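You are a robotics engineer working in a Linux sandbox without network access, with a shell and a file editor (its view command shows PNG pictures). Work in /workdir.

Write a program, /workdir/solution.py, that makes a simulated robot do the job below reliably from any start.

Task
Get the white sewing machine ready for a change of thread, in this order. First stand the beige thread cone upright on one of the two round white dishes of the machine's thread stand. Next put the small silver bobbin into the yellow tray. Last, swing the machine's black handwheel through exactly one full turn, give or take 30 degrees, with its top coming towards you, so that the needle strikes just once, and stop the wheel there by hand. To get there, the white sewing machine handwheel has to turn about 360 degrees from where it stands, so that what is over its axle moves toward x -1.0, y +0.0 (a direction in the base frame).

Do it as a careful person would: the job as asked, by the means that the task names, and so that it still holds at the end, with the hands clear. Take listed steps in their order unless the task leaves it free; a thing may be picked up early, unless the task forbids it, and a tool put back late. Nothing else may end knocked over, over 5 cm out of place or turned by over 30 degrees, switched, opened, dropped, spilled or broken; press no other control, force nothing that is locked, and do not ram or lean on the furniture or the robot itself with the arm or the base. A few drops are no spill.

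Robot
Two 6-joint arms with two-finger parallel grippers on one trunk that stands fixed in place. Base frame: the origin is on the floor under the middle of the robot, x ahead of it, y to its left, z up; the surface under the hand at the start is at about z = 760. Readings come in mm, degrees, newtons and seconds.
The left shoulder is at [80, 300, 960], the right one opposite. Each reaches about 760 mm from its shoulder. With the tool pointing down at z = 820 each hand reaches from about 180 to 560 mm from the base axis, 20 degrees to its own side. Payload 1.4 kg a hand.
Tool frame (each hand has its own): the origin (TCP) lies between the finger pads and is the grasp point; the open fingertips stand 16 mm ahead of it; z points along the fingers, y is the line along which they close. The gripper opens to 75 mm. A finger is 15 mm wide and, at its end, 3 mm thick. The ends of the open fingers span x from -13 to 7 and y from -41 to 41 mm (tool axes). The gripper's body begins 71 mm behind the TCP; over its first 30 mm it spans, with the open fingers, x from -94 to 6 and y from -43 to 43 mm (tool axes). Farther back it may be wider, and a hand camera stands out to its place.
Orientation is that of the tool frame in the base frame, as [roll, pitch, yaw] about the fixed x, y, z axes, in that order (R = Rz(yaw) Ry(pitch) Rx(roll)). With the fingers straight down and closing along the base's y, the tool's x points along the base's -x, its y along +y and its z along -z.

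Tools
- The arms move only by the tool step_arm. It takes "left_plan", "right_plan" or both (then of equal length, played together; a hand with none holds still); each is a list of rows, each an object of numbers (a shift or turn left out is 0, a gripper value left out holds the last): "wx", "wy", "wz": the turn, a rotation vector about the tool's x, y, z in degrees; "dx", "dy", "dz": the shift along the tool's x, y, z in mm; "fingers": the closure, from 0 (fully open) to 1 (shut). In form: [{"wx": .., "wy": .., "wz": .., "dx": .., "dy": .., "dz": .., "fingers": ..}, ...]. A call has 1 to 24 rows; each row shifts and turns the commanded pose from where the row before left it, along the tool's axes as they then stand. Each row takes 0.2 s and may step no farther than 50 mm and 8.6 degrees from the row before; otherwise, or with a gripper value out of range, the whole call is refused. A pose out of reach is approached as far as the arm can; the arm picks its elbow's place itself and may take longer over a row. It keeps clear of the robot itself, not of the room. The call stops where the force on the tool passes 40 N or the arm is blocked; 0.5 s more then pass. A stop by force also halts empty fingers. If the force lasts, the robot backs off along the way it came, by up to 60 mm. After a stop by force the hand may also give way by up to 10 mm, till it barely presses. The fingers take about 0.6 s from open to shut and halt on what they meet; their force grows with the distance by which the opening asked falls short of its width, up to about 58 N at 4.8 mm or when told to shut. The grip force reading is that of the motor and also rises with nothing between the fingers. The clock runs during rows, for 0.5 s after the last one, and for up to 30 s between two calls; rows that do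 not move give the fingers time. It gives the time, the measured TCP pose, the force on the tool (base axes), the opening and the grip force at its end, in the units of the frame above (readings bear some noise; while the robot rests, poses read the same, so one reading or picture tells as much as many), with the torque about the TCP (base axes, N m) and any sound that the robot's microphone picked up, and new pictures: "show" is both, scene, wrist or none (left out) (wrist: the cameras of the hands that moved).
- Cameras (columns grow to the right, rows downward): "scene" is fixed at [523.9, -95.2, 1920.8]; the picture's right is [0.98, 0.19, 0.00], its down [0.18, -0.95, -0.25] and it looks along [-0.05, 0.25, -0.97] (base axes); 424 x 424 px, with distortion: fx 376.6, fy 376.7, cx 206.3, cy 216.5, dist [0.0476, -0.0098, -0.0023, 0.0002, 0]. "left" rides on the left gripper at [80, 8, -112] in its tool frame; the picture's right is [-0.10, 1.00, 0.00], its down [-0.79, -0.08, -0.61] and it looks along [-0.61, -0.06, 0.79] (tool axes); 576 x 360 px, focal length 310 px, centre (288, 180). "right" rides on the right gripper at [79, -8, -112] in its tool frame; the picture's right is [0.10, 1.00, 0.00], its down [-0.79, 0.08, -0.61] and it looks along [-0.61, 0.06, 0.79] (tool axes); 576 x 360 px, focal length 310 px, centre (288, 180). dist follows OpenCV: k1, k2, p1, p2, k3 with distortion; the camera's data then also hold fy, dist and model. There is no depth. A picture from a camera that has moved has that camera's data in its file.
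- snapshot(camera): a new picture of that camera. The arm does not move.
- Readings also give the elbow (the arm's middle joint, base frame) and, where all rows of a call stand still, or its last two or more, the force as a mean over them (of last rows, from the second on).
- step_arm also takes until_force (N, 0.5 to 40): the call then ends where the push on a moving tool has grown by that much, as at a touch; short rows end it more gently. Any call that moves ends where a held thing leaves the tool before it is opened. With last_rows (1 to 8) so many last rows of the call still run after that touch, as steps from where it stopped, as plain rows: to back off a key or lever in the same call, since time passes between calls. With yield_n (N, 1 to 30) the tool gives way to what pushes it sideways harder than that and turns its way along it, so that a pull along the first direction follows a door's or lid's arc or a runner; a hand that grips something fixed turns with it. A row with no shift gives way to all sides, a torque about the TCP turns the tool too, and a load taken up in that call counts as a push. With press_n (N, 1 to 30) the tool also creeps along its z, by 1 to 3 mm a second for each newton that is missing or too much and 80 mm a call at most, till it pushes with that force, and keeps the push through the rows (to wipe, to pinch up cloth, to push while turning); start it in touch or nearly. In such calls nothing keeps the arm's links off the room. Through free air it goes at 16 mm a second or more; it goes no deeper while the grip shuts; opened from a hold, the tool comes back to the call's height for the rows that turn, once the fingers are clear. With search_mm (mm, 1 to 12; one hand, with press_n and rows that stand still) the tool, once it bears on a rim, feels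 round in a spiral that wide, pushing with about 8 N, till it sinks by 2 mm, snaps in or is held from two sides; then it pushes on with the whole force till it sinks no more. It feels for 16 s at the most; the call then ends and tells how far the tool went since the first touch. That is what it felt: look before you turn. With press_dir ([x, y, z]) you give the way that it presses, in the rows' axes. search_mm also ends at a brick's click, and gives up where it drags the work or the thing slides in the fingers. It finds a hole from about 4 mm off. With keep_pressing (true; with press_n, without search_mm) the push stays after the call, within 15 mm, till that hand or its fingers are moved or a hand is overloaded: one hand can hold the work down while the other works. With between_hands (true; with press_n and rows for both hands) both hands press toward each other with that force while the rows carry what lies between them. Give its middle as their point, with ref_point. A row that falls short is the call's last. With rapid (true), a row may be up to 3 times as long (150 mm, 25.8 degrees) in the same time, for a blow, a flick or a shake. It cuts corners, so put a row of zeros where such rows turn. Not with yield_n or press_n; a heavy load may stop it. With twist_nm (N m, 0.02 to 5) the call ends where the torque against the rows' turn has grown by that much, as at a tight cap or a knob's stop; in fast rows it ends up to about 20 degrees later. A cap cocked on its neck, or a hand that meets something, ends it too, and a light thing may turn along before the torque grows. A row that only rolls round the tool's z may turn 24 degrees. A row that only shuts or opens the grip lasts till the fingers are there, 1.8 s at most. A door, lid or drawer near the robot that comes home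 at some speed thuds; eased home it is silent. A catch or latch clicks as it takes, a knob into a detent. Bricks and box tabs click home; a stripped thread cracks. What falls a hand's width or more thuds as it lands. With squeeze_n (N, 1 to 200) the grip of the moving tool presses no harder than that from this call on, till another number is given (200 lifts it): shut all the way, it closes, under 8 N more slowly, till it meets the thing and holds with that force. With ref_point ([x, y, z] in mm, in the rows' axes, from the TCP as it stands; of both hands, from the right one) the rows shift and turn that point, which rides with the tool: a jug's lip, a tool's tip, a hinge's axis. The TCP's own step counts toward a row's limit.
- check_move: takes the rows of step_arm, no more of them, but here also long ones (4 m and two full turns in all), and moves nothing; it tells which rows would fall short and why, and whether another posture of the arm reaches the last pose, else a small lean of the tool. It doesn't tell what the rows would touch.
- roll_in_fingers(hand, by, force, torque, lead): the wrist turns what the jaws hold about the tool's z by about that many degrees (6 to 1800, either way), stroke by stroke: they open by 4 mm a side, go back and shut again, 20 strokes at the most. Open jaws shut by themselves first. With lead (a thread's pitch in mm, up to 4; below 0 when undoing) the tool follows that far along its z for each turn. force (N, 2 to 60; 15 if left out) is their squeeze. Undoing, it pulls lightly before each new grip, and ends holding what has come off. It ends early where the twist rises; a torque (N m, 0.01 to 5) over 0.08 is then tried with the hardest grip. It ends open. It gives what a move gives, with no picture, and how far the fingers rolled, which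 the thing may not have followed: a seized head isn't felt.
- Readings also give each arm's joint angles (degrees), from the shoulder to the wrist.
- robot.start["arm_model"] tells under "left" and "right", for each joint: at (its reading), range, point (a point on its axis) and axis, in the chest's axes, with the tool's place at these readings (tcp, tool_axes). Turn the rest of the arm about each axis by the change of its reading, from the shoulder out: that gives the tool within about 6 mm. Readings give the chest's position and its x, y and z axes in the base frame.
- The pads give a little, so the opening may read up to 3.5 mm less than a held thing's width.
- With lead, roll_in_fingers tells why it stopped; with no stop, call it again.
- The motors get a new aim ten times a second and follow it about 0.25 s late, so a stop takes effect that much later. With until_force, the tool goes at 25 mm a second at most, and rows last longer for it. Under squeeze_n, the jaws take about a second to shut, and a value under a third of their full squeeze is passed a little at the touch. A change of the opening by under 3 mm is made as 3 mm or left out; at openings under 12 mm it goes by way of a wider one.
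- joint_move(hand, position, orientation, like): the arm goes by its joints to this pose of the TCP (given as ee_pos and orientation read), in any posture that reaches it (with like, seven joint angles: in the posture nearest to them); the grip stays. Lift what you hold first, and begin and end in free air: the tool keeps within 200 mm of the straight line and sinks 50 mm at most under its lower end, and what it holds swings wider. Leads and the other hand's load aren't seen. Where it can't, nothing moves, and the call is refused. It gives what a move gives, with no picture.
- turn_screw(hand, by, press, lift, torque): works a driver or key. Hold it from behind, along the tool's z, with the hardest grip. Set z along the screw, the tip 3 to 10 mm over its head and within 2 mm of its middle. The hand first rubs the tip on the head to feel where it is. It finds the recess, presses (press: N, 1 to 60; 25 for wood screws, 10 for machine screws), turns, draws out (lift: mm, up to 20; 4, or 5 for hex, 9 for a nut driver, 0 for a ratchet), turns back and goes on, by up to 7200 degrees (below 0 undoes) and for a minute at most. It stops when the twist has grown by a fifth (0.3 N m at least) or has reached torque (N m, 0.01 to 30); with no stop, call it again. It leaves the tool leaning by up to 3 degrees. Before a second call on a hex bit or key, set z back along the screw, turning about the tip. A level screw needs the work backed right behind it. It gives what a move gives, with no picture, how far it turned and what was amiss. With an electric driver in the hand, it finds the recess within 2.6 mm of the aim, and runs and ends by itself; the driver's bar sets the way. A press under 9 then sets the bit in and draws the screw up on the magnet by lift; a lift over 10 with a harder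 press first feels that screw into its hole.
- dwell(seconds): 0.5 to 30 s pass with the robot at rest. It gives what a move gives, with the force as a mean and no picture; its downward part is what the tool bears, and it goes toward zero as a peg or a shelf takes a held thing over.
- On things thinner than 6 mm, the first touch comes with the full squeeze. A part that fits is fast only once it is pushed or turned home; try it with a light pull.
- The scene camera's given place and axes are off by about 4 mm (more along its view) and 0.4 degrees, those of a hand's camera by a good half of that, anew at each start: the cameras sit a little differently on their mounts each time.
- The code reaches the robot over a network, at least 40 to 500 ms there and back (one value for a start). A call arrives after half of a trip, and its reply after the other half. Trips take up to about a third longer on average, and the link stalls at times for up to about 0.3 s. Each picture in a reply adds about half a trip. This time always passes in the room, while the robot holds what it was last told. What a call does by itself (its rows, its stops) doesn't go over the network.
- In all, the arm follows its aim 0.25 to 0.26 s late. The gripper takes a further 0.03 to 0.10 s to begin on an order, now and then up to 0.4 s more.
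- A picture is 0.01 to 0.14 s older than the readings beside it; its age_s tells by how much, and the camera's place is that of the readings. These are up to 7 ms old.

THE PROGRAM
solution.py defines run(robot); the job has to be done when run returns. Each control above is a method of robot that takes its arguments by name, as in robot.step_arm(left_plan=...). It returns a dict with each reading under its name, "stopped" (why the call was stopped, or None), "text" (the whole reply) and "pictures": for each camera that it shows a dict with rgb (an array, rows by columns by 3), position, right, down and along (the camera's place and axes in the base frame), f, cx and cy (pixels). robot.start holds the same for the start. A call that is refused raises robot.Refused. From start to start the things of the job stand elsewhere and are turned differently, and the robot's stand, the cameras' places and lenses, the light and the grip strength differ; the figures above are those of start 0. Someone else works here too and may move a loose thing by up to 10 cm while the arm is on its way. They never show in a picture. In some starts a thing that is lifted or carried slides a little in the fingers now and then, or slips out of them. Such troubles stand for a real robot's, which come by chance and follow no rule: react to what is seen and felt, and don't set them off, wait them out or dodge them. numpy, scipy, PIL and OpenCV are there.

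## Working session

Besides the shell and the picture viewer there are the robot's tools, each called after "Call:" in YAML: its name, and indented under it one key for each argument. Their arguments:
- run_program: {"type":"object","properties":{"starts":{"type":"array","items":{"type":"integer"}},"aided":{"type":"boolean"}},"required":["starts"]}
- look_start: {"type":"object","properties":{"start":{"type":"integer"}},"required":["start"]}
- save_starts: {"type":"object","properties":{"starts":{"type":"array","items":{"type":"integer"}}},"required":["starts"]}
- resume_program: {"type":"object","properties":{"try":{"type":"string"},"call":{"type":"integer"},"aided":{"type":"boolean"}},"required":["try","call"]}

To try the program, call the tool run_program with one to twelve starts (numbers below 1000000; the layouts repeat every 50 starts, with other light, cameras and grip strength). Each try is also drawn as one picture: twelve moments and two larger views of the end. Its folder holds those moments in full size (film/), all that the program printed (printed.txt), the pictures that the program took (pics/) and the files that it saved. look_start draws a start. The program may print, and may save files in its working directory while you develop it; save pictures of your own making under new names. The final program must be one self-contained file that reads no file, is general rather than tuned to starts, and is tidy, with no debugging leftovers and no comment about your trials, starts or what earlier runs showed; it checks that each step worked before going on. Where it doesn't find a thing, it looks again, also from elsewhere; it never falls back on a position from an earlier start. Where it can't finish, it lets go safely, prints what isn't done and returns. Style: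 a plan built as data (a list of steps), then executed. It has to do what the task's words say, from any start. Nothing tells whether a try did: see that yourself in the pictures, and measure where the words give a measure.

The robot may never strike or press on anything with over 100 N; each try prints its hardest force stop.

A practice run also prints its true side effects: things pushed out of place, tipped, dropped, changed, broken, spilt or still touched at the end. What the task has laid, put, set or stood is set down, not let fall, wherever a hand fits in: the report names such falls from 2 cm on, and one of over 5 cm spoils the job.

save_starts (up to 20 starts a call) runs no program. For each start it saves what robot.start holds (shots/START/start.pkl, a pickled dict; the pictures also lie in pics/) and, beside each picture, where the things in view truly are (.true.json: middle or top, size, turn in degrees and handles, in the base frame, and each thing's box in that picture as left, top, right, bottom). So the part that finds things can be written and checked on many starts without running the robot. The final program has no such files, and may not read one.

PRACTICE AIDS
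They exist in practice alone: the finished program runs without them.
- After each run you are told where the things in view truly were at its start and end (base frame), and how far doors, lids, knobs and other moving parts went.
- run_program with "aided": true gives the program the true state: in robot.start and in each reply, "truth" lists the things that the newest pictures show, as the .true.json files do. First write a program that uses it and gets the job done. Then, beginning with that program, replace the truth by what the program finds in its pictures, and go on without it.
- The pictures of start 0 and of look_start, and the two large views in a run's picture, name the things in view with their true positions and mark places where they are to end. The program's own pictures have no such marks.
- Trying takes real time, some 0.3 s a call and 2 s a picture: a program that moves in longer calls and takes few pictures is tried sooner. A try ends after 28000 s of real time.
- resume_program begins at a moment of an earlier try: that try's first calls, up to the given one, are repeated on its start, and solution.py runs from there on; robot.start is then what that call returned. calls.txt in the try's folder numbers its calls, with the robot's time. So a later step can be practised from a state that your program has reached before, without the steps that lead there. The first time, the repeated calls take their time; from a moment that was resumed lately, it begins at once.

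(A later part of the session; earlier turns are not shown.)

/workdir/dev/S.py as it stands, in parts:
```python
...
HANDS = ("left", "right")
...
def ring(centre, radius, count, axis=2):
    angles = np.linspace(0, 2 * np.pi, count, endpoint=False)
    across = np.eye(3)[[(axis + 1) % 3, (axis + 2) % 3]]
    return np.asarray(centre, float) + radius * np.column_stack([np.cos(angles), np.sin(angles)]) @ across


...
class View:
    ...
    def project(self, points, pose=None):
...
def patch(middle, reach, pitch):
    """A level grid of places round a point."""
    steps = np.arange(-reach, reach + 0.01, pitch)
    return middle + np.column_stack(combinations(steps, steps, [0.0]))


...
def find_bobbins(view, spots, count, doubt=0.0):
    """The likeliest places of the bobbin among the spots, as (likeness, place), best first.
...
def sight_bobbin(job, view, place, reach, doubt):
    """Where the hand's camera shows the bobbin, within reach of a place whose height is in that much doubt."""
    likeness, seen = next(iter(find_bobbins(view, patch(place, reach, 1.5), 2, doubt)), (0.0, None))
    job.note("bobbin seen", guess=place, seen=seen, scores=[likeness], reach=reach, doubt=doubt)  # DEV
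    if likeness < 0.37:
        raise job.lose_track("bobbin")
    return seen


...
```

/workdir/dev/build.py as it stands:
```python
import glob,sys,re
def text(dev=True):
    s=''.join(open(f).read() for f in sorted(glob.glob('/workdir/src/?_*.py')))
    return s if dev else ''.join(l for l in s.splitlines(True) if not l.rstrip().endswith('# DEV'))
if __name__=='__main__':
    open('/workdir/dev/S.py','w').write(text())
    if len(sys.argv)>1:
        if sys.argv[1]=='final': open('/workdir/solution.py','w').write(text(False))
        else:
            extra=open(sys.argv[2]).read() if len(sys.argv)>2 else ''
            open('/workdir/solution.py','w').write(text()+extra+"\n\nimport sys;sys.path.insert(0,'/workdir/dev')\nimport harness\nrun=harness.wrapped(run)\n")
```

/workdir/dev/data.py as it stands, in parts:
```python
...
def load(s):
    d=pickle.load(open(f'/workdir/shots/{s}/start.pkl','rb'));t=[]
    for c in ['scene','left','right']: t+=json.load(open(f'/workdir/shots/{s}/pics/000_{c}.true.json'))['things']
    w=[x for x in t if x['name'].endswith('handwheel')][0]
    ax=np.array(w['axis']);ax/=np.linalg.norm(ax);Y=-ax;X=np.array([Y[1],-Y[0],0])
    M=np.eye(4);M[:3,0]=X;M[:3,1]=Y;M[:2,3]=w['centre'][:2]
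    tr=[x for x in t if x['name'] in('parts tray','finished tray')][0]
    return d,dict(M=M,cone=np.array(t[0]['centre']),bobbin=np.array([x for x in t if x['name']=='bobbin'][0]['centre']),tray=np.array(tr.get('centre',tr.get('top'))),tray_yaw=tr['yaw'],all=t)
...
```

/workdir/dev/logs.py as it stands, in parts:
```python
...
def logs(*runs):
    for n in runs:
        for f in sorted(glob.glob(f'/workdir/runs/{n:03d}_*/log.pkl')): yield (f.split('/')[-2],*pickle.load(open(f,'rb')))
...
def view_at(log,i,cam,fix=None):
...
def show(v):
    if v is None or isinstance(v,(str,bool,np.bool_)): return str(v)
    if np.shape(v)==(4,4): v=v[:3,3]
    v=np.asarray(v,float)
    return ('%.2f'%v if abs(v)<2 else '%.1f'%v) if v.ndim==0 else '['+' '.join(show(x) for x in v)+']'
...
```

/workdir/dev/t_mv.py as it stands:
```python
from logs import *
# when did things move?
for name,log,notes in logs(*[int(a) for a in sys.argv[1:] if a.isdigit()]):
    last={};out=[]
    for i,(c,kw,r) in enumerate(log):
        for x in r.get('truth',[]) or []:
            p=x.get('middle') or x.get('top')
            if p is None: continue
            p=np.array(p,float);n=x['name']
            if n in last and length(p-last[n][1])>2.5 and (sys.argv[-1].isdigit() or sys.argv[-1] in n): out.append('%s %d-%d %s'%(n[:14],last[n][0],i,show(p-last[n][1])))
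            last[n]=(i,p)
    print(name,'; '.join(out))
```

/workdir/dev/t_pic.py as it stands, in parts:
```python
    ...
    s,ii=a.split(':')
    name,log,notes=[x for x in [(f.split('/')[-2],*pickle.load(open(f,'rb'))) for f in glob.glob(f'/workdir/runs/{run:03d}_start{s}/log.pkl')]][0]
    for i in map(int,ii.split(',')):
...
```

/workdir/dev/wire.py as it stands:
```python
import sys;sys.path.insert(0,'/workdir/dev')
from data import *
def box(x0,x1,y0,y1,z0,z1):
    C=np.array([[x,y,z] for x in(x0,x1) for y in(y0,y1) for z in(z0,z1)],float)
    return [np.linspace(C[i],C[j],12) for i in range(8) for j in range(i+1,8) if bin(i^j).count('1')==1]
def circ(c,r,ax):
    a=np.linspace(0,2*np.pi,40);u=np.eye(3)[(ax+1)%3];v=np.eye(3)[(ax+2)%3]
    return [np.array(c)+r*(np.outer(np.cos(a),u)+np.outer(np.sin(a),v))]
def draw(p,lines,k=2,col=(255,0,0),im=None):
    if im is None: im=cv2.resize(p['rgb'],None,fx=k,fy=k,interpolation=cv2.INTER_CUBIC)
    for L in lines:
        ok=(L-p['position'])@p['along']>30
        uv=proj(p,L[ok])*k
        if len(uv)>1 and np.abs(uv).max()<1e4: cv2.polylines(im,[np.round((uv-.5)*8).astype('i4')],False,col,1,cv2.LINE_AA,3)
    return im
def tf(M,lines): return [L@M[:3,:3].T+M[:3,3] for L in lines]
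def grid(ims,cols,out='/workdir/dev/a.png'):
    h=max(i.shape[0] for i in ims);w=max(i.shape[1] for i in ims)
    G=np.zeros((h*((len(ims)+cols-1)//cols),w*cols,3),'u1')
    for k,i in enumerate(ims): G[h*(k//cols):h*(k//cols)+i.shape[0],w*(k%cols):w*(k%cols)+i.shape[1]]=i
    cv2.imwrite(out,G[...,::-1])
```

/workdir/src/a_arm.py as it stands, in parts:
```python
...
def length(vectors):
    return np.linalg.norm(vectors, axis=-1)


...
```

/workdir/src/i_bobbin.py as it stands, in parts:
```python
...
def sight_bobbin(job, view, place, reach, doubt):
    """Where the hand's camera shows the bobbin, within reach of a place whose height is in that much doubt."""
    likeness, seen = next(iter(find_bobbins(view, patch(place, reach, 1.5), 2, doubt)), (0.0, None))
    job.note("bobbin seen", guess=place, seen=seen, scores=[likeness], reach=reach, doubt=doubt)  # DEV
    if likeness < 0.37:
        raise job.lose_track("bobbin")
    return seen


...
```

```bash
cd /workdir/dev && cat > t_bv.py <<'E'
from logs import *
run=int(sys.argv[1]);ims=[]
for a in sys.argv[2:]:
    s,ii=a.split(':')
    log,notes=pickle.load(open(glob.glob(f'/workdir/runs/{run:03d}_start{s}/log.pkl')[0],'rb'))
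    for i in map(int,ii.split(',')):
        kw=[k for j,t,k in notes if j==i and t=='bobbin seen'][0]
        v,r=view_at(log,i,kw['hand'],kw['fixes'][kw['hand']])
        f=find_bobbins(v,patch(kw['guess'],kw.get('reach',45),1.5),2,kw.get('doubt',16.))
        k=4;im=cv2.resize(v.rgb.astype('u1'),None,fx=k,fy=k,interpolation=cv2.INTER_CUBIC)
        cov=cv2.resize(v.covered.astype('u1'),None,fx=k,fy=k,interpolation=0)>0
        im[cov]=(im[cov]*0.7+np.array([0,0,70])).astype('u1')
        for (sc,p),col in zip(f,((255,0,0),(255,255,0))):
            for x,y in (v.project(p+np.vstack([ring((0,0,11),13,20),ring((0,0,0),13,20),ring((0,0,11),3.1,8)]))+.5)*k: cv2.circle(im,(int(x),int(y)),2,col,-1)
        c=(v.project(f[0][1] if f else kw['guess'])*k).astype(int);x0=int(np.clip(c[0]-288,0,576*k-576));y0=int(np.clip(c[1]-180,0,360*k-360))
        im=im[y0:y0+360,x0:x0+576].copy();cv2.putText(im,f'{s}:{i} '+show([x[0] for x in f]),(5,20),0,.6,(255,0,255),2);ims.append(im)
grid(ims,3 if len(ims)>4 else 2)
E
python t_bv.py 21 49:42,50 8:41,52
```

```text
(no output)
```

View /workdir/dev/a.png

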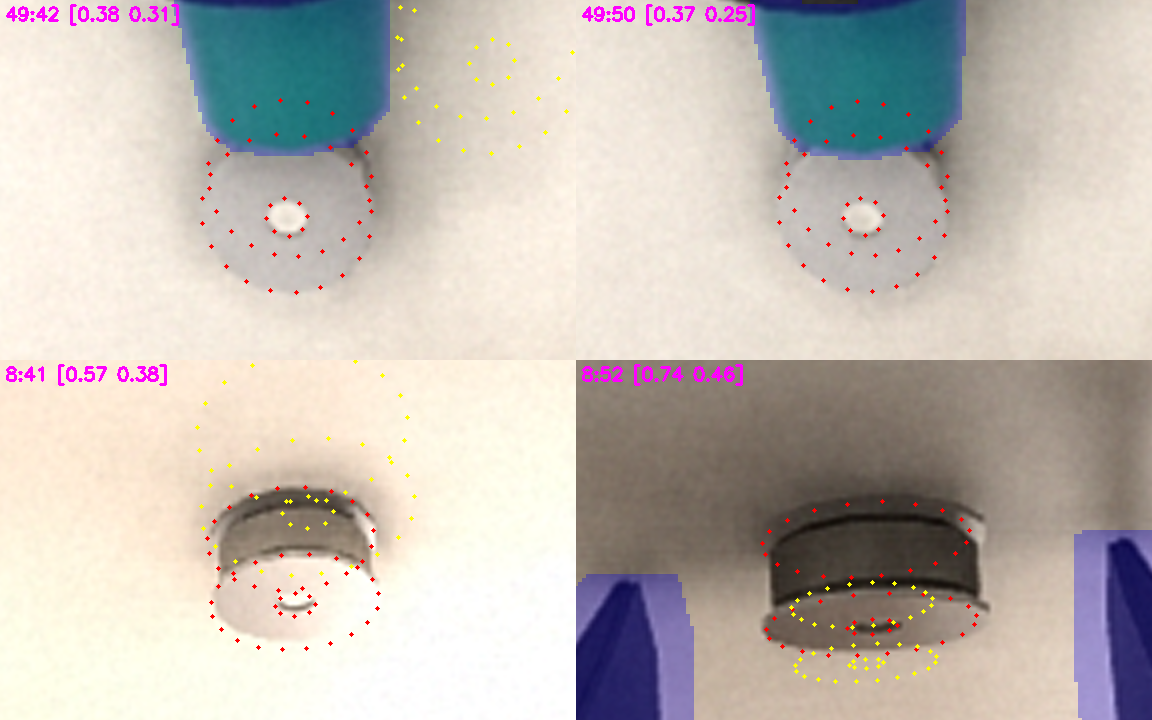

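```bash
cd /workdir && sed -i 's/if likeness < 0.37:/if likeness < 0.33:/' src/i_bobbin.py && python dev/build.py dev
```

```text
(no output)
```

Call:
run_program:
  starts: [8,31,49,11,12,13,14,15]
  aided: true

```text
start 8: the program ran to its end; ended at 193 s after 140 calls; force stops 0; side effects: none; picture: runs/023_start8/film.png
truly, at the start (base frame, mm): thread cone middle [636.0, -85.0, 853.0], turned -117.0 degrees; white sewing machine thread stand top [739.0, -343.0, 966.0], turned -135.0 degrees; bobbin middle [542.0, -103.0, 785.0], turned -1.0 degrees; finished tray top [630.0, 168.0, 783.0], turned -152.0 degrees; white sewing machine handwheel middle [697.0, -60.0, 1005.0], turned to -0.0 degrees (shut 0.0, open 360.0); thread cone middle [290.0, -247.0, 845.0], turned 132.0 degrees; seam tape roll middle [403.0, -375.0, 766.0], turned 45.0 degrees; oil can middle [283.0, -425.0, 853.0], turned 85.0 degrees; thread cone middle [495.0, -495.0, 833.0], turned -18.0 degrees; cross screwdriver middle [569.0, -449.0, 772.0], turned 135.0 degrees; thread cone middle [396.0, -566.0, 833.0], turned 136.0 degrees; parts tray middle [630.0, 168.0, 789.0], turned -152.0 degrees; white sewing machine table power switch middle [456.0, 67.0, 685.0], turned to 0.0 degrees (shut 0.0, open 90.0); notepad middle [127.0, -467.0, 764.0], turned 55.0 degrees; thread cone middle [615.0, -615.0, 845.0], turned 172.0 degrees; white sewing machine reverse lever middle [711.0, 64.0, 855.0], turned to 0.0 degrees (shut 0.0, open 30.0)
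truly, at the end (base frame, mm): thread cone middle [687.0, -403.0, 1039.0], turned -152.0 degrees; white sewing machine thread stand top [739.0, -343.0, 966.0], turned -135.0 degrees; bobbin middle [634.0, 172.0, 789.0], turned -27.0 degrees; finished tray top [631.0, 167.0, 783.0], turned -152.0 degrees; white sewing machine handwheel middle [697.0, -60.0, 1005.0], turned to 360.2 degrees (shut 0.0, open 360.0); thread cone middle [290.0, -247.0, 845.0], turned 132.0 degrees; oil can middle [283.0, -425.0, 853.0], turned 85.0 degrees; seam tape roll middle [403.0, -375.0, 766.0], turned 45.0 degrees; notepad middle [127.0, -467.0, 764.0], turned 55.0 degrees; thread cone middle [396.0, -566.0, 833.0], turned 136.0 degrees; thread cone middle [495.0, -495.0, 833.0], turned -18.0 degrees; cross screwdriver middle [569.0, -449.0, 772.0], turned 135.0 degrees
truly, parts that move: white sewing machine handwheel turns from 0 (shut) to 360 (open) degrees: -0 at the start, -0 to 360.2 on the way, 360.2 at the end; white sewing machine table power switch turns from 0 (shut) to 90 (open) degrees: 0 at the start, 0 to 0 on the way, 0 at the end; white sewing machine reverse lever turns from 0 (shut) to 30 (open) degrees: 0 at the start, 0 to 0 on the way, 0 at the end; white sewing machine stitch dial turns from 0 (shut) to 180 (open) degrees: 90 at the start, 90 to 90 on the way, 90 at the end; white sewing machine bobbin cover slides from 0 (shut) to 70 (open) mm: 0 at the start, 0 to 0 on the way, 0 at the end
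pick up the bobbin: the bobbin is not where it seemed to be
Done.

start 31: the program ran to its end; ended at 260 s after 154 calls; force stops 0; side effects: none; picture: runs/023_start31/film.png
truly, at the start (base frame, mm): thread cone middle [566.0, -251.0, 853.0], turned -92.0 degrees; white sewing machine thread stand top [739.0, -343.0, 966.0], turned -135.0 degrees; bobbin middle [460.0, -114.0, 785.0], turned 99.0 degrees; finished tray top [581.0, 112.0, 783.0], turned -131.0 degrees; white sewing machine handwheel middle [697.0, -60.0, 1005.0], turned to -0.0 degrees (shut 0.0, open 360.0); seam tape roll middle [403.0, -375.0, 766.0], turned 45.0 degrees; oil can middle [283.0, -425.0, 853.0], turned 85.0 degrees; thread cone middle [495.0, -495.0, 833.0], turned -18.0 degrees; cross screwdriver middle [569.0, -449.0, 772.0], turned 135.0 degrees; thread cone middle [396.0, -566.0, 833.0], turned 136.0 degrees; parts tray middle [581.0, 112.0, 789.0], turned -131.0 degrees; white sewing machine table power switch middle [456.0, 67.0, 685.0], turned to 0.0 degrees (shut 0.0, open 90.0); notepad middle [127.0, -467.0, 764.0], turned 55.0 degrees; thread cone middle [615.0, -615.0, 845.0], turned 172.0 degrees; white sewing machine reverse lever middle [711.0, 64.0, 855.0], turned to 0.0 degrees (shut 0.0, open 30.0); white sewing machine stitch dial middle [707.0, 50.0, 930.0], turned to 90.0 degrees (shut 0.0, open 180.0)
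truly, at the end (base frame, mm): thread cone middle [690.0, -408.0, 1039.0], turned -62.0 degrees; white sewing machine thread stand top [739.0, -343.0, 966.0], turned -135.0 degrees; bobbin middle [590.0, 109.0, 789.0], turned 111.0 degrees; finished tray top [580.0, 107.0, 783.0], turned -131.0 degrees; white sewing machine handwheel middle [697.0, -60.0, 1005.0], turned to 356.0 degrees (shut 0.0, open 360.0); thread cone middle [290.0, -247.0, 845.0], turned 132.0 degrees; oil can middle [283.0, -425.0, 853.0], turned 85.0 degrees; seam tape roll middle [403.0, -375.0, 766.0], turned 45.0 degrees; notepad middle [127.0, -467.0, 764.0], turned 55.0 degrees; thread cone middle [396.0, -566.0, 833.0], turned 136.0 degrees; thread cone middle [495.0, -495.0, 833.0], turned -18.0 degrees; cross screwdriver middle [569.0, -449.0, 772.0], turned 135.0 degrees; tape measure middle [290.0, -700.0, 793.0], turned 75.0 degrees
truly, parts that move: white sewing machine handwheel turns from 0 (shut) to 360 (open) degrees: -0 at the start, -0 to 356 on the way, 356 at the end; white sewing machine table power switch turns from 0 (shut) to 90 (open) degrees: 0 at the start, 0 to 0 on the way, 0 at the end; white sewing machine reverse lever turns from 0 (shut) to 30 (open) degrees: 0 at the start, 0 to 0 on the way, 0 at the end; white sewing machine stitch dial turns from 0 (shut) to 180 (open) degrees: 90 at the start, 90 to 90 on the way, 90 at the end; white sewing machine bobbin cover slides from 0 (shut) to 70 (open) mm: 0 at the start, 0 to 0 on the way, 0 at the end
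Done.

start 49: the program ran to its end; ended at 201 s after 158 calls; force stops 0; side effects: none; picture: runs/023_start49/film.png
truly, at the start (base frame, mm): thread cone middle [507.0, -545.0, 853.0], turned -69.0 degrees; white sewing machine thread stand top [380.0, -765.0, 966.0], turned -180.0 degrees; bobbin middle [413.0, -394.0, 785.0], turned -41.0 degrees; finished tray top [553.0, -350.0, 783.0], turned 1.0 degrees; white sewing machine handwheel middle [551.0, -535.0, 1005.0], turned to -0.0 degrees (shut 0.0, open 360.0); thread cone middle [100.0, -700.0, 833.0], turned -63.0 degrees; cross screwdriver middle [185.0, -720.0, 772.0], turned 90.0 degrees; seam tape roll middle [120.0, -550.0, 766.0], turned 0.0 degrees; thread cone middle [-20.0, -680.0, 833.0], turned 91.0 degrees; oil can middle [0.0, -500.0, 853.0], turned 40.0 degrees; thread cone middle [100.0, -870.0, 845.0], turned 127.0 degrees; thread cone middle [303.0, -390.0, 802.0], turned 90.0 degrees; needle box middle [-90.0, -820.0, 855.0], turned 14.0 degrees; notepad middle [-140.0, -420.0, 764.0], turned 10.0 degrees; thread cone middle [210.0, -1060.0, 793.0], turned -150.0 degrees
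truly, at the end (base frame, mm): thread cone middle [298.0, -774.0, 1039.0], turned -121.0 degrees; white sewing machine thread stand top [380.0, -765.0, 966.0], turned -180.0 degrees; bobbin middle [555.0, -350.0, 789.0], turned -59.0 degrees; finished tray top [553.0, -350.0, 783.0], turned 1.0 degrees; white sewing machine handwheel middle [551.0, -535.0, 1005.0], turned to 357.6 degrees (shut 0.0, open 360.0); thread cone middle [302.0, -390.0, 802.0], turned 90.0 degrees; oil can middle [0.0, -500.0, 853.0], turned 40.0 degrees; seam tape roll middle [120.0, -550.0, 766.0], turned 0.0 degrees; parts tray middle [553.0, -350.0, 789.0], turned 1.0 degrees; white sewing machine stitch dial middle [635.0, -465.0, 930.0], turned to 90.0 degrees (shut 0.0, open 180.0); white sewing machine table power switch middle [470.0, -275.0, 685.0], turned to 0.0 degrees (shut 0.0, open 90.0); white sewing machine reverse lever middle [648.0, -457.0, 855.0], turned to 0.0 degrees (shut 0.0, open 30.0); thread cone middle [100.0, -700.0, 833.0], turned -63.0 degrees
truly, parts that move: white sewing machine handwheel turns from 0 (shut) to 360 (open) degrees: -0 at the start, -0 to 357.6 on the way, 357.6 at the end; white sewing machine stitch dial turns from 0 (shut) to 180 (open) degrees: 90 at the start, 90 to 90 on the way, 90 at the end; white sewing machine table power switch turns from 0 (shut) to 90 (open) degrees: 0 at the start, 0 to 0 on the way, 0 at the end; white sewing machine reverse lever turns from 0 (shut) to 30 (open) degrees: 0 at the start, 0 to 0 on the way, 0 at the end; white sewing machine bobbin cover slides from 0 (shut) to 70 (open) mm: 0 at the start, 0 to 0 on the way, 0 at the end
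pick up the bobbin: the bobbin is not where it seemed to be
Done.

start 11: the program ran to its end; ended at 169 s after 131 calls; force stops 0; side effects: none; picture: runs/023_start11/film.png
truly, at the start (base frame, mm): thread cone middle [562.0, -196.0, 853.0], turned -153.0 degrees; white sewing machine thread stand top [765.0, -120.0, 966.0], turned -90.0 degrees; bobbin middle [431.0, -83.0, 785.0], turned -180.0 degrees; finished tray top [329.0, 68.0, 783.0], turned -77.0 degrees; white sewing machine handwheel middle [535.0, 51.0, 1005.0], turned to -0.0 degrees (shut 0.0, open 360.0); seam tape roll middle [550.0, -380.0, 766.0], turned 90.0 degrees; thread cone middle [380.0, -370.0, 845.0], turned 177.0 degrees; oil can middle [500.0, -500.0, 853.0], turned 130.0 degrees; white sewing machine reverse lever middle [457.0, 148.0, 855.0], turned to 0.0 degrees (shut 0.0, open 30.0); white sewing machine stitch dial middle [465.0, 135.0, 930.0], turned to 90.0 degrees (shut 0.0, open 180.0); thread cone middle [700.0, -400.0, 833.0], turned 27.0 degrees; parts tray middle [329.0, 68.0, 789.0], turned -77.0 degrees; white sewing machine bobbin cover middle [535.0, 353.0, 799.0], slid to 0.0 (shut 0.0, open 70.0); cross screwdriver middle [720.0, -315.0, 772.0], turned -180.0 degrees; white sewing machine foot lifter middle [496.0, 515.0, 912.0], turned to -0.0 degrees (shut 0.0, open 60.0); thread cone middle [680.0, -520.0, 833.0], turned -179.0 degrees
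truly, at the end (base frame, mm): thread cone middle [762.0, -204.0, 1039.0], turned -134.0 degrees; white sewing machine thread stand top [765.0, -120.0, 966.0], turned -90.0 degrees; bobbin middle [328.0, 81.0, 789.0], turned 165.0 degrees; finished tray top [326.0, 73.0, 783.0], turned -78.0 degrees; white sewing machine handwheel middle [535.0, 51.0, 1005.0], turned to 356.6 degrees (shut 0.0, open 360.0); thread cone middle [380.0, -370.0, 845.0], turned 177.0 degrees; white sewing machine foot lifter middle [496.0, 515.0, 912.0], turned to -0.0 degrees (shut 0.0, open 60.0); oil can middle [500.0, -500.0, 853.0], turned 130.0 degrees; white sewing machine presser foot middle [543.0, 460.0, 831.0], slid to -0.0 (shut 0.0, open 18.0); seam tape roll middle [550.0, -380.0, 766.0], turned 90.0 degrees; white sewing machine stitch dial middle [465.0, 135.0, 930.0], turned to 90.0 degrees (shut 0.0, open 180.0); white sewing machine bobbin cover middle [535.0, 353.0, 799.0], slid to 0.0 (shut 0.0, open 70.0); white sewing machine reverse lever middle [457.0, 148.0, 855.0], turned to 0.0 degrees (shut 0.0, open 30.0); notepad middle [420.0, -640.0, 764.0], turned 100.0 degrees; parts tray middle [326.0, 73.0, 789.0], turned -78.0 degrees
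truly, parts that move: white sewing machine handwheel turns from 0 (shut) to 360 (open) degrees: -0 at the start, -0 to 356.6 on the way, 356.6 at the end; white sewing machine reverse lever turns from 0 (shut) to 30 (open) degrees: 0 at the start, 0 to 0 on the way, 0 at the end; white sewing machine stitch dial turns from 0 (shut) to 180 (open) degrees: 90 at the start, 90 to 90 on the way, 90 at the end; white sewing machine bobbin cover slides from 0 (shut) to 70 (open) mm: 0 at the start, 0 to 0 on the way, 0 at the end; white sewing machine foot lifter turns from 0 (shut) to 60 (open) degrees: -0 at the start, -0 to -0 on the way, -0 at the end; white sewing machine presser foot slides from 0 (shut) to 18 (open) mm: -0 at the start, -0 to -0 on the way, -0 at the end; white sewing machine table power switch turns from 0 (shut) to 90 (open) degrees: 0 at the start, 0 to 0 on the way, 0 at the end
Done.

start 12: the program ran to its end; ended at 193 s after 133 calls; force stops 0; side effects: none; picture: runs/023_start12/film.png
truly, at the start (base frame, mm): thread cone middle [455.0, 7.0, 853.0], turned -163.0 degrees; white sewing machine thread stand top [715.0, -70.0, 966.0], turned -90.0 degrees; bobbin middle [299.0, -60.0, 785.0], turned 170.0 degrees; finished tray top [281.0, 226.0, 783.0], turned 114.0 degrees; white sewing machine handwheel middle [485.0, 101.0, 1005.0], turned to -0.0 degrees (shut 0.0, open 360.0); thread cone middle [330.0, -320.0, 845.0], turned 177.0 degrees; oil can middle [450.0, -450.0, 853.0], turned 130.0 degrees; seam tape roll middle [500.0, -330.0, 766.0], turned 90.0 degrees; parts tray middle [281.0, 226.0, 789.0], turned 114.0 degrees; white sewing machine bobbin cover middle [485.0, 403.0, 799.0], slid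 to 0.0 (shut 0.0, open 70.0); white sewing machine reverse lever middle [407.0, 198.0, 855.0], turned to 0.0 degrees (shut 0.0, open 30.0); white sewing machine stitch dial middle [415.0, 185.0, 930.0], turned to 90.0 degrees (shut 0.0, open 180.0); white sewing machine foot lifter middle [446.0, 565.0, 912.0], turned to -0.0 degrees (shut 0.0, open 60.0); thread cone middle [650.0, -350.0, 833.0], turned 27.0 degrees; thread cone middle [630.0, -470.0, 833.0], turned -179.0 degrees; cross screwdriver middle [670.0, -265.0, 772.0], turned -180.0 degrees
truly, at the end (base frame, mm): thread cone middle [718.0, -152.0, 1039.0], turned 176.0 degrees; white sewing machine thread stand top [715.0, -70.0, 966.0], turned -90.0 degrees; bobbin middle [290.0, 230.0, 789.0], turned 98.0 degrees; finished tray top [284.0, 224.0, 783.0], turned 113.0 degrees; white sewing machine handwheel middle [485.0, 101.0, 1005.0], turned to 357.3 degrees (shut 0.0, open 360.0); thread cone middle [330.0, -320.0, 845.0], turned 177.0 degrees; oil can middle [450.0, -450.0, 853.0], turned 130.0 degrees; white sewing machine foot lifter middle [446.0, 565.0, 912.0], turned to -0.0 degrees (shut 0.0, open 60.0); seam tape roll middle [500.0, -330.0, 766.0], turned 90.0 degrees; parts tray middle [284.0, 224.0, 789.0], turned 113.0 degrees; notepad middle [370.0, -590.0, 764.0], turned 100.0 degrees; white sewing machine stitch dial middle [415.0, 185.0, 930.0], turned to 90.0 degrees (shut 0.0, open 180.0); white sewing machine bobbin cover middle [485.0, 403.0, 799.0], slid to 0.0 (shut 0.0, open 70.0); white sewing machine reverse lever middle [407.0, 198.0, 855.0], turned to 0.0 degrees (shut 0.0, open 30.0); thread cone middle [650.0, -350.0, 833.0], turned 27.0 degrees
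truly, parts that move: white sewing machine handwheel turns from 0 (shut) to 360 (open) degrees: -0 at the start, -0 to 357.3 on the way, 357.3 at the end; white sewing machine bobbin cover slides from 0 (shut) to 70 (open) mm: 0 at the start, 0 to 0 on the way, 0 at the end; white sewing machine reverse lever turns from 0 (shut) to 30 (open) degrees: 0 at the start, 0 to 0 on the way, 0 at the end; white sewing machine stitch dial turns from 0 (shut) to 180 (open) degrees: 90 at the start, 90 to 90 on the way, 90 at the end; white sewing machine foot lifter turns from 0 (shut) to 60 (open) degrees: -0 at the start, -0 to -0 on the way, -0 at the end; white sewing machine table power switch turns from 0 (shut) to 90 (open) degrees: 0 at the start, 0 to 0 on the way, 0 at the end; white sewing machine presser foot slides from 0 (shut) to 18 (open) mm: -0 at the start, -0 to -0 on the way, -0 at the end
Done.

start 13: the program ran to its end; ended at 181 s after 136 calls; force stops 0; side effects: none; picture: runs/023_start13/film.png
truly, at the start (base frame, mm): thread cone middle [593.0, -137.0, 853.0], turned -176.0 degrees; white sewing machine thread stand top [715.0, -120.0, 966.0], turned -90.0 degrees; bobbin middle [315.0, -181.0, 785.0], turned -84.0 degrees; finished tray top [300.0, 136.0, 783.0], turned 97.0 degrees; white sewing machine handwheel middle [485.0, 51.0, 1005.0], turned to -0.0 degrees (shut 0.0, open 360.0); thread cone middle [330.0, -370.0, 845.0], turned 177.0 degrees; seam tape roll middle [500.0, -380.0, 766.0], turned 90.0 degrees; oil can middle [450.0, -500.0, 853.0], turned 130.0 degrees; white sewing machine foot lifter middle [446.0, 515.0, 912.0], turned to -0.0 degrees (shut 0.0, open 60.0); white sewing machine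 bobbin cover middle [485.0, 353.0, 799.0], slid to 0.0 (shut 0.0, open 70.0); white sewing machine presser foot middle [493.0, 460.0, 831.0], slid to -0.0 (shut 0.0, open 18.0); white sewing machine reverse lever middle [407.0, 148.0, 855.0], turned to 0.0 degrees (shut 0.0, open 30.0); parts tray middle [300.0, 136.0, 789.0], turned 97.0 degrees; white sewing machine stitch dial middle [415.0, 135.0, 930.0], turned to 90.0 degrees (shut 0.0, open 180.0); thread cone middle [650.0, -400.0, 833.0], turned 27.0 degrees; cross screwdriver middle [670.0, -315.0, 772.0], turned -180.0 degrees
truly, at the end (base frame, mm): thread cone middle [720.0, -204.0, 1039.0], turned 173.0 degrees; white sewing machine thread stand top [715.0, -120.0, 966.0], turned -90.0 degrees; bobbin middle [306.0, 139.0, 789.0], turned -105.0 degrees; finished tray top [300.0, 138.0, 783.0], turned 97.0 degrees; white sewing machine handwheel middle [485.0, 51.0, 1005.0], turned to 367.1 degrees (shut 0.0, open 360.0); thread cone middle [330.0, -370.0, 845.0], turned 177.0 degrees; white sewing machine foot lifter middle [446.0, 515.0, 912.0], turned to -0.0 degrees (shut 0.0, open 60.0); oil can middle [450.0, -500.0, 853.0], turned 130.0 degrees; white sewing machine presser foot middle [493.0, 460.0, 831.0], slid to -0.0 (shut 0.0, open 18.0); white sewing machine bobbin cover middle [485.0, 353.0, 799.0], slid to 0.0 (shut 0.0, open 70.0); white sewing machine stitch dial middle [415.0, 135.0, 930.0], turned to 90.0 degrees (shut 0.0, open 180.0); seam tape roll middle [500.0, -380.0, 766.0], turned 90.0 degrees; white sewing machine reverse lever middle [407.0, 148.0, 855.0], turned to 0.0 degrees (shut 0.0, open 30.0); parts tray middle [300.0, 138.0, 789.0], turned 97.0 degrees; notepad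 middle [370.0, -640.0, 764.0], turned 100.0 degrees; thread cone middle [650.0, -400.0, 833.0], turned 27.0 degrees
truly, parts that move: white sewing machine handwheel turns from 0 (shut) to 360 (open) degrees: -0 at the start, -0 to 367.1 on the way, 367.1 at the end; white sewing machine foot lifter turns from 0 (shut) to 60 (open) degrees: -0 at the start, -0 to -0 on the way, -0 at the end; white sewing machine bobbin cover slides from 0 (shut) to 70 (open) mm: 0 at the start, 0 to 0 on the way, 0 at the end; white sewing machine presser foot slides from 0 (shut) to 18 (open) mm: -0 at the start, -0 to -0 on the way, -0 at the end; white sewing machine reverse lever turns from 0 (shut) to 30 (open) degrees: 0 at the start, 0 to 0 on the way, 0 at the end; white sewing machine stitch dial turns from 0 (shut) to 180 (open) degrees: 90 at the start, 90 to 90 on the way, 90 at the end; white sewing machine table power switch turns from 0 (shut) to 90 (open) degrees: 0 at the start, 0 to 0 on the way, 0 at the end
Done.

start 14: the program ran to its end; ended at 166 s after 127 calls; force stops 0; side effects: none; picture: runs/023_start14/film.png
truly, at the start (base frame, mm): thread cone middle [477.0, -87.0, 853.0], turned 73.0 degrees; white sewing machine thread stand top [715.0, -70.0, 966.0], turned -90.0 degrees; bobbin middle [359.0, -59.0, 785.0], turned -52.0 degrees; finished tray top [258.0, 112.0, 783.0], turned -90.0 degrees; white sewing machine handwheel middle [485.0, 101.0, 1005.0], turned to -0.0 degrees (shut 0.0, open 360.0); thread cone middle [330.0, -320.0, 845.0], turned 177.0 degrees; oil can middle [450.0, -450.0, 853.0], turned 130.0 degrees; seam tape roll middle [500.0, -330.0, 766.0], turned 90.0 degrees; white sewing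 machine bobbin cover middle [485.0, 403.0, 799.0], slid to 0.0 (shut 0.0, open 70.0); white sewing machine reverse lever middle [407.0, 198.0, 855.0], turned to 0.0 degrees (shut 0.0, open 30.0); white sewing machine stitch dial middle [415.0, 185.0, 930.0], turned to 90.0 degrees (shut 0.0, open 180.0); white sewing machine foot lifter middle [446.0, 565.0, 912.0], turned to -0.0 degrees (shut 0.0, open 60.0); thread cone middle [650.0, -350.0, 833.0], turned 27.0 degrees; parts tray middle [258.0, 112.0, 789.0], turned -90.0 degrees; thread cone middle [630.0, -470.0, 833.0], turned -179.0 degrees; cross screwdriver middle [670.0, -265.0, 772.0], turned -180.0 degrees
truly, at the end (base frame, mm): thread cone middle [712.0, -148.0, 1039.0], turned 113.0 degrees; white sewing machine thread stand top [715.0, -70.0, 966.0], turned -90.0 degrees; bobbin middle [260.0, 123.0, 789.0], turned -71.0 degrees; finished tray top [256.0, 118.0, 783.0], turned -91.0 degrees; white sewing machine handwheel middle [485.0, 101.0, 1005.0], turned to 358.5 degrees (shut 0.0, open 360.0); thread cone middle [330.0, -320.0, 845.0], turned 177.0 degrees; oil can middle [450.0, -450.0, 853.0], turned 130.0 degrees; white sewing machine foot lifter middle [446.0, 565.0, 912.0], turned to -0.0 degrees (shut 0.0, open 60.0); seam tape roll middle [500.0, -330.0, 766.0], turned 90.0 degrees; white sewing machine presser foot middle [493.0, 510.0, 831.0], slid to -0.0 (shut 0.0, open 18.0); notepad middle [370.0, -590.0, 764.0], turned 100.0 degrees; white sewing machine stitch dial middle [415.0, 185.0, 930.0], turned to 90.0 degrees (shut 0.0, open 180.0); white sewing machine bobbin cover middle [485.0, 403.0, 799.0], slid to 0.0 (shut 0.0, open 70.0); white sewing machine reverse lever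 middle [407.0, 198.0, 855.0], turned to 0.0 degrees (shut 0.0, open 30.0); parts tray middle [256.0, 118.0, 789.0], turned -91.0 degrees; thread cone middle [650.0, -350.0, 833.0], turned 27.0 degrees
truly, parts that move: white sewing machine handwheel turns from 0 (shut) to 360 (open) degrees: -0 at the start, -0 to 358.5 on the way, 358.5 at the end; white sewing machine bobbin cover slides from 0 (shut) to 70 (open) mm: 0 at the start, 0 to 0 on the way, 0 at the end; white sewing machine reverse lever turns from 0 (shut) to 30 (open) degrees: 0 at the start, 0 to 0 on the way, 0 at the end; white sewing machine stitch dial turns from 0 (shut) to 180 (open) degrees: 90 at the start, 90 to 90 on the way, 90 at the end; white sewing machine foot lifter turns from 0 (shut) to 60 (open) degrees: -0 at the start, -0 to -0 on the way, -0 at the end; white sewing machine presser foot slides from 0 (shut) to 18 (open) mm: -0 at the start, -0 to -0 on the way, -0 at the end; white sewing machine table power switch turns from 0 (shut) to 90 (open) degrees: 0 at the start, 0 to 0 on the way, 0 at the end
Done.

start 15: the program ran to its end; ended at 178 s after 138 calls; force stops 0; side effects: none; picture: runs/023_start15/film.png
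truly, at the start (base frame, mm): thread cone middle [437.0, -217.0, 853.0], turned 150.0 degrees; white sewing machine thread stand top [715.0, -270.0, 966.0], turned -90.0 degrees; bobbin middle [341.0, -212.0, 785.0], turned 144.0 degrees; finished tray top [281.0, -65.0, 783.0], turned -115.0 degrees; white sewing machine handwheel middle [485.0, -99.0, 1005.0], turned to -0.0 degrees (shut 0.0, open 360.0); white sewing machine foot lifter middle [446.0, 365.0, 912.0], turned to -0.0 degrees (shut 0.0, open 60.0); white sewing machine presser foot middle [493.0, 310.0, 831.0], slid to -0.0 (shut 0.0, open 18.0); thread cone middle [330.0, -520.0, 845.0], turned 177.0 degrees; white sewing machine bobbin cover middle [485.0, 203.0, 799.0], slid to 0.0 (shut 0.0, open 70.0); seam tape roll middle [500.0, -530.0, 766.0], turned 90.0 degrees; parts tray middle [281.0, -65.0, 789.0], turned -115.0 degrees; white sewing machine stitch dial middle [415.0, -15.0, 930.0], turned to 90.0 degrees (shut 0.0, open 180.0); white sewing machine table power switch middle [225.0, -180.0, 685.0], turned to 0.0 degrees (shut 0.0, open 90.0); white sewing machine reverse lever middle [407.0, -2.0, 855.0], turned to 0.0 degrees (shut 0.0, open 30.0); oil can middle [450.0, -650.0, 853.0], turned 130.0 degrees; cross screwdriver middle [670.0, -465.0, 772.0], turned -180.0 degrees
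truly, at the end (base frame, mm): thread cone middle [713.0, -352.0, 1039.0], turned -170.0 degrees; white sewing machine thread stand top [715.0, -270.0, 966.0], turned -90.0 degrees; bobbin middle [285.0, -59.0, 789.0], turned -93.0 degrees; finished tray top [282.0, -63.0, 783.0], turned -115.0 degrees; white sewing machine handwheel middle [485.0, -99.0, 1005.0], turned to 358.7 degrees (shut 0.0, open 360.0); white sewing machine foot lifter middle [446.0, 365.0, 912.0], turned to -0.0 degrees (shut 0.0, open 60.0); thread cone middle [330.0, -520.0, 845.0], turned 177.0 degrees; white sewing machine presser foot middle [493.0, 310.0, 831.0], slid to -0.0 (shut 0.0, open 18.0); white sewing machine bobbin cover middle [485.0, 203.0, 799.0], slid to 0.0 (shut 0.0, open 70.0); oil can middle [450.0, -650.0, 853.0], turned 130.0 degrees; seam tape roll middle [500.0, -530.0, 766.0], turned 90.0 degrees; white sewing machine stitch dial middle [415.0, -15.0, 930.0], turned to 90.0 degrees (shut 0.0, open 180.0); white sewing machine reverse lever middle [407.0, -2.0, 855.0], turned to 0.0 degrees (shut 0.0, open 30.0); white sewing machine table power switch middle [225.0, -180.0, 685.0], turned to 0.0 degrees (shut 0.0, open 90.0); parts tray middle [282.0, -63.0, 789.0], turned -115.0 degrees
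truly, parts that move: white sewing machine handwheel turns from 0 (shut) to 360 (open) degrees: -0 at the start, -0.1 to 358.7 on the way, 358.7 at the end; white sewing machine foot lifter turns from 0 (shut) to 60 (open) degrees: -0 at the start, -0 to -0 on the way, -0 at the end; white sewing machine presser foot slides from 0 (shut) to 18 (open) mm: -0 at the start, -0 to -0 on the way, -0 at the end; white sewing machine bobbin cover slides from 0 (shut) to 70 (open) mm: 0 at the start, 0 to 0 on the way, 0 at the end; white sewing machine stitch dial turns from 0 (shut) to 180 (open) degrees: 90 at the start, 90 to 90 on the way, 90 at the end; white sewing machine table power switch turns from 0 (shut) to 90 (open) degrees: 0 at the start, 0 to 0 on the way, 0 at the end; white sewing machine reverse lever turns from 0 (shut) to 30 (open) degrees: 0 at the start, 0 to 0 on the way, 0 at the end
Done.
```

```bash
cd /workdir/dev && cat > t_sum.py <<'E'
from logs import *
def brief(name,log,notes):
    out=[name.split('start')[1]]
    F=[(length(np.array(r[h+'_ft_force'])),i) for i,(c,k,r) in enumerate(log) for h in HANDS if h+'_ft_force' in r]
    out.append('maxF %.0f@%d'%max(F))
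    st=[i for i,(c,k,r) in enumerate(log) if r.get('stopped')]
    if st: out.append('stops %s'%st)
    for i,t,kw in notes:
        if t=='cone grip': out.append('cg %s%.2f'%(kw['which'] and kw['which'][0],kw['best']))
        if t=='cone regrip': out.append('REGRIP')
        if t=='placing': out.append('pl %.2f'%kw['ease'])
        if t=='down': out.append('down%s'%np.round(kw['miss']).astype(int).tolist())
        if t=='cone seen' and kw['seen'] is None: out.append('CONE-UNSEEN@%d'%i)
        if t in('cone held','cone gripped','cone left') and kw['seen'] is None: out.append(t.upper()+' unseen@%d'%i)
        if t=='bobbin grip': out.append('| bg %.2f %s'%(kw['best'],kw['choice']))
        if t=='bobbin seen': out.append('%.2f'%kw['scores'][0])
        if t=='table': out.append('T(%.0f %.0f z%.0f g%.0f)'%(kw['ahead'],kw['aside'],kw['z'],kw['goal']))
        if t=='laid' and not kw['ok']: out.append('LAID-UNSEEN@%d'%i)
        if t=='crank': out.append('| cr %.2f %s'%(kw['score'],kw['which'][0]))
        if t=='search': out.append('SEARCH %s@%d'%(kw['thing'],i))
        if t=='TROUBLE': out.append('TROUBLE@%d %s'%(i,kw['what'][:45]))
    s=[kw for i,t,kw in notes if t=='stroke'];w=[kw for i,t,kw in notes if t=='wheel']
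    if s: out.append('strokes %d N%.0f T%.1f unmarked %d est %.0f true %s'%(len(s),max(k['press'] for k in s),max(k['drive'] for k in s),sum(k['mark'] is None for k in w),w[-1]['turned'],w[-1]['true']))
    print(*out)
if __name__=='__main__':
    for x in logs(*map(int,sys.argv[1:])): brief(*x)
E
python t_sum.py 23; python t_mv.py 23 bobbin
```

```text
11 maxF 18@104 cg r1.04 pl 0.62 down[5, 0, 22] | bg 0.70 right 30.0 80.0 0.61 0.58 0.58 T(-0 -2 z2 g8) down[0, 3, -3] | cr 0.69 r strokes 15 N11 T2.9 unmarked 3 est 357 true [356.6]
12 maxF 18@24 cg r1.22 pl 0.68 down[5, 3, 15] | bg 0.58 left -60.0 90.0 0.73 0.84 0.80 T(-4 -0 z0 g2) down[2, 0, -2] | cr 0.69 r strokes 15 N11 T3.5 unmarked 5 est 357 true [357.3]
13 maxF 16@118 cg r1.24 pl 0.64 down[8, 2, 10] | bg 0.59 right 20.0 80.0 0.78 0.78 0.84 T(2 2 z2 g6) down[0, 1, -2] | cr 0.69 r strokes 16 N11 T3.8 unmarked 7 est 367 true [367.1]
14 maxF 20@98 cg r1.22 pl 0.65 down[4, 1, 17] | bg 0.70 right 40.0 80.0 0.59 0.71 0.58 T(1 1 z1 g4) down[3, 4, -1] | cr 0.69 r strokes 16 N11 T3.2 unmarked 4 est 358 true [358.5]
15 maxF 16@26 cg r0.91 pl 0.69 down[6, 0, 17] | bg 0.70 right 20.0 80.0 0.73 0.57 0.53 T(1 1 z0 g1) down[2, 3, 2] | cr 0.53 r strokes 20 N11 T3.0 unmarked 4 est 359 true [358.7]
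31 maxF 16@106 cg r1.23 pl 0.70 down[7, 0, 2] | bg 0.60 left -50.0 60.0 0.59 0.67 0.69 T(5 -0 z1 g7) 0.69 T(-1 0 z1 g6) down[11, -2, 2] | cr 0.69 r strokes 19 N12 T4.0 unmarked 5 est 356 true [356.0]
49 maxF 17@146 cg r1.24 pl 0.70 down[3, -6, 4] | bg 0.70 right -10.0 80.0 0.39 0.45 0.32 TROUBLE@58 the bobbin is not where it seemed to be | bg 0.67 right -40.0 80.0 0.63 0.53 0.37 T(1 3 z1 g1) down[5, 0, 1] | cr 0.69 r strokes 17 N13 T5.1 unmarked 7 est 357 true [357.6]
8 maxF 20@108 cg r1.24 pl 0.70 down[7, -2, 10] | bg 0.51 left -40.0 50.0 0.58 0.25 TROUBLE@44 the bobbin is not where it seemed to be | bg 0.52 left -10.0 60.0 0.58 0.61 0.66 T(-2 -2 z-3 g-6) down[12, -3, 10] | cr 0.69 r strokes 18 N13 T4.2 unmarked 7 est 360 true [360.2]
023_start11 
023_start12 
023_start13 
023_start14 
023_start15 
023_start31 
023_start49 
023_start8 
```

```bash
cd /workdir/dev && python - <<'E'
import sys;sys.path[:0]=['/workdir/dev']
from logs import *
for name,log,notes in logs(23):
    if name.endswith('t8'):
        for x in log[0][2]['truth'][:5]: print(x)
E
python t_bv.py 23 8:44 49:58; 
```

```text
{'name': 'thread cone', 'centre': [636.0, -85.0, 853.0], 'size': [76.0, 72.0, 147.0], 'yaw': -117.0, 'tilt': 0, 'foot_top_z': [780.0, 927.0]}
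{'name': 'white sewing machine thread stand', 'top': [739.0, -343.0, 966.0], 'size': [280.0, 110.0], 'yaw': -135.0}
{'name': 'bobbin', 'centre': [542.0, -103.0, 785.0], 'size': [26.0, 26.0, 11.0], 'yaw': -1.0, 'tilt': 0, 'foot_top_z': [780.0, 791.0]}
{'name': 'finished tray', 'top': [630.0, 168.0, 783.0], 'size': [140.0, 80.0], 'yaw': -152.0}
{'name': 'white sewing machine handwheel', 'centre': [697.0, -60.0, 1005.0], 'handles': [[695.0, -62.0, 1005.0]], 'moves': 'turns', 'axis': [-0.71, -0.71, 0.0], 'pivot': [709.0, -47.0, 1005.0], 'now': -0.0, 'shut_open': [0.0, 360.0]}
```

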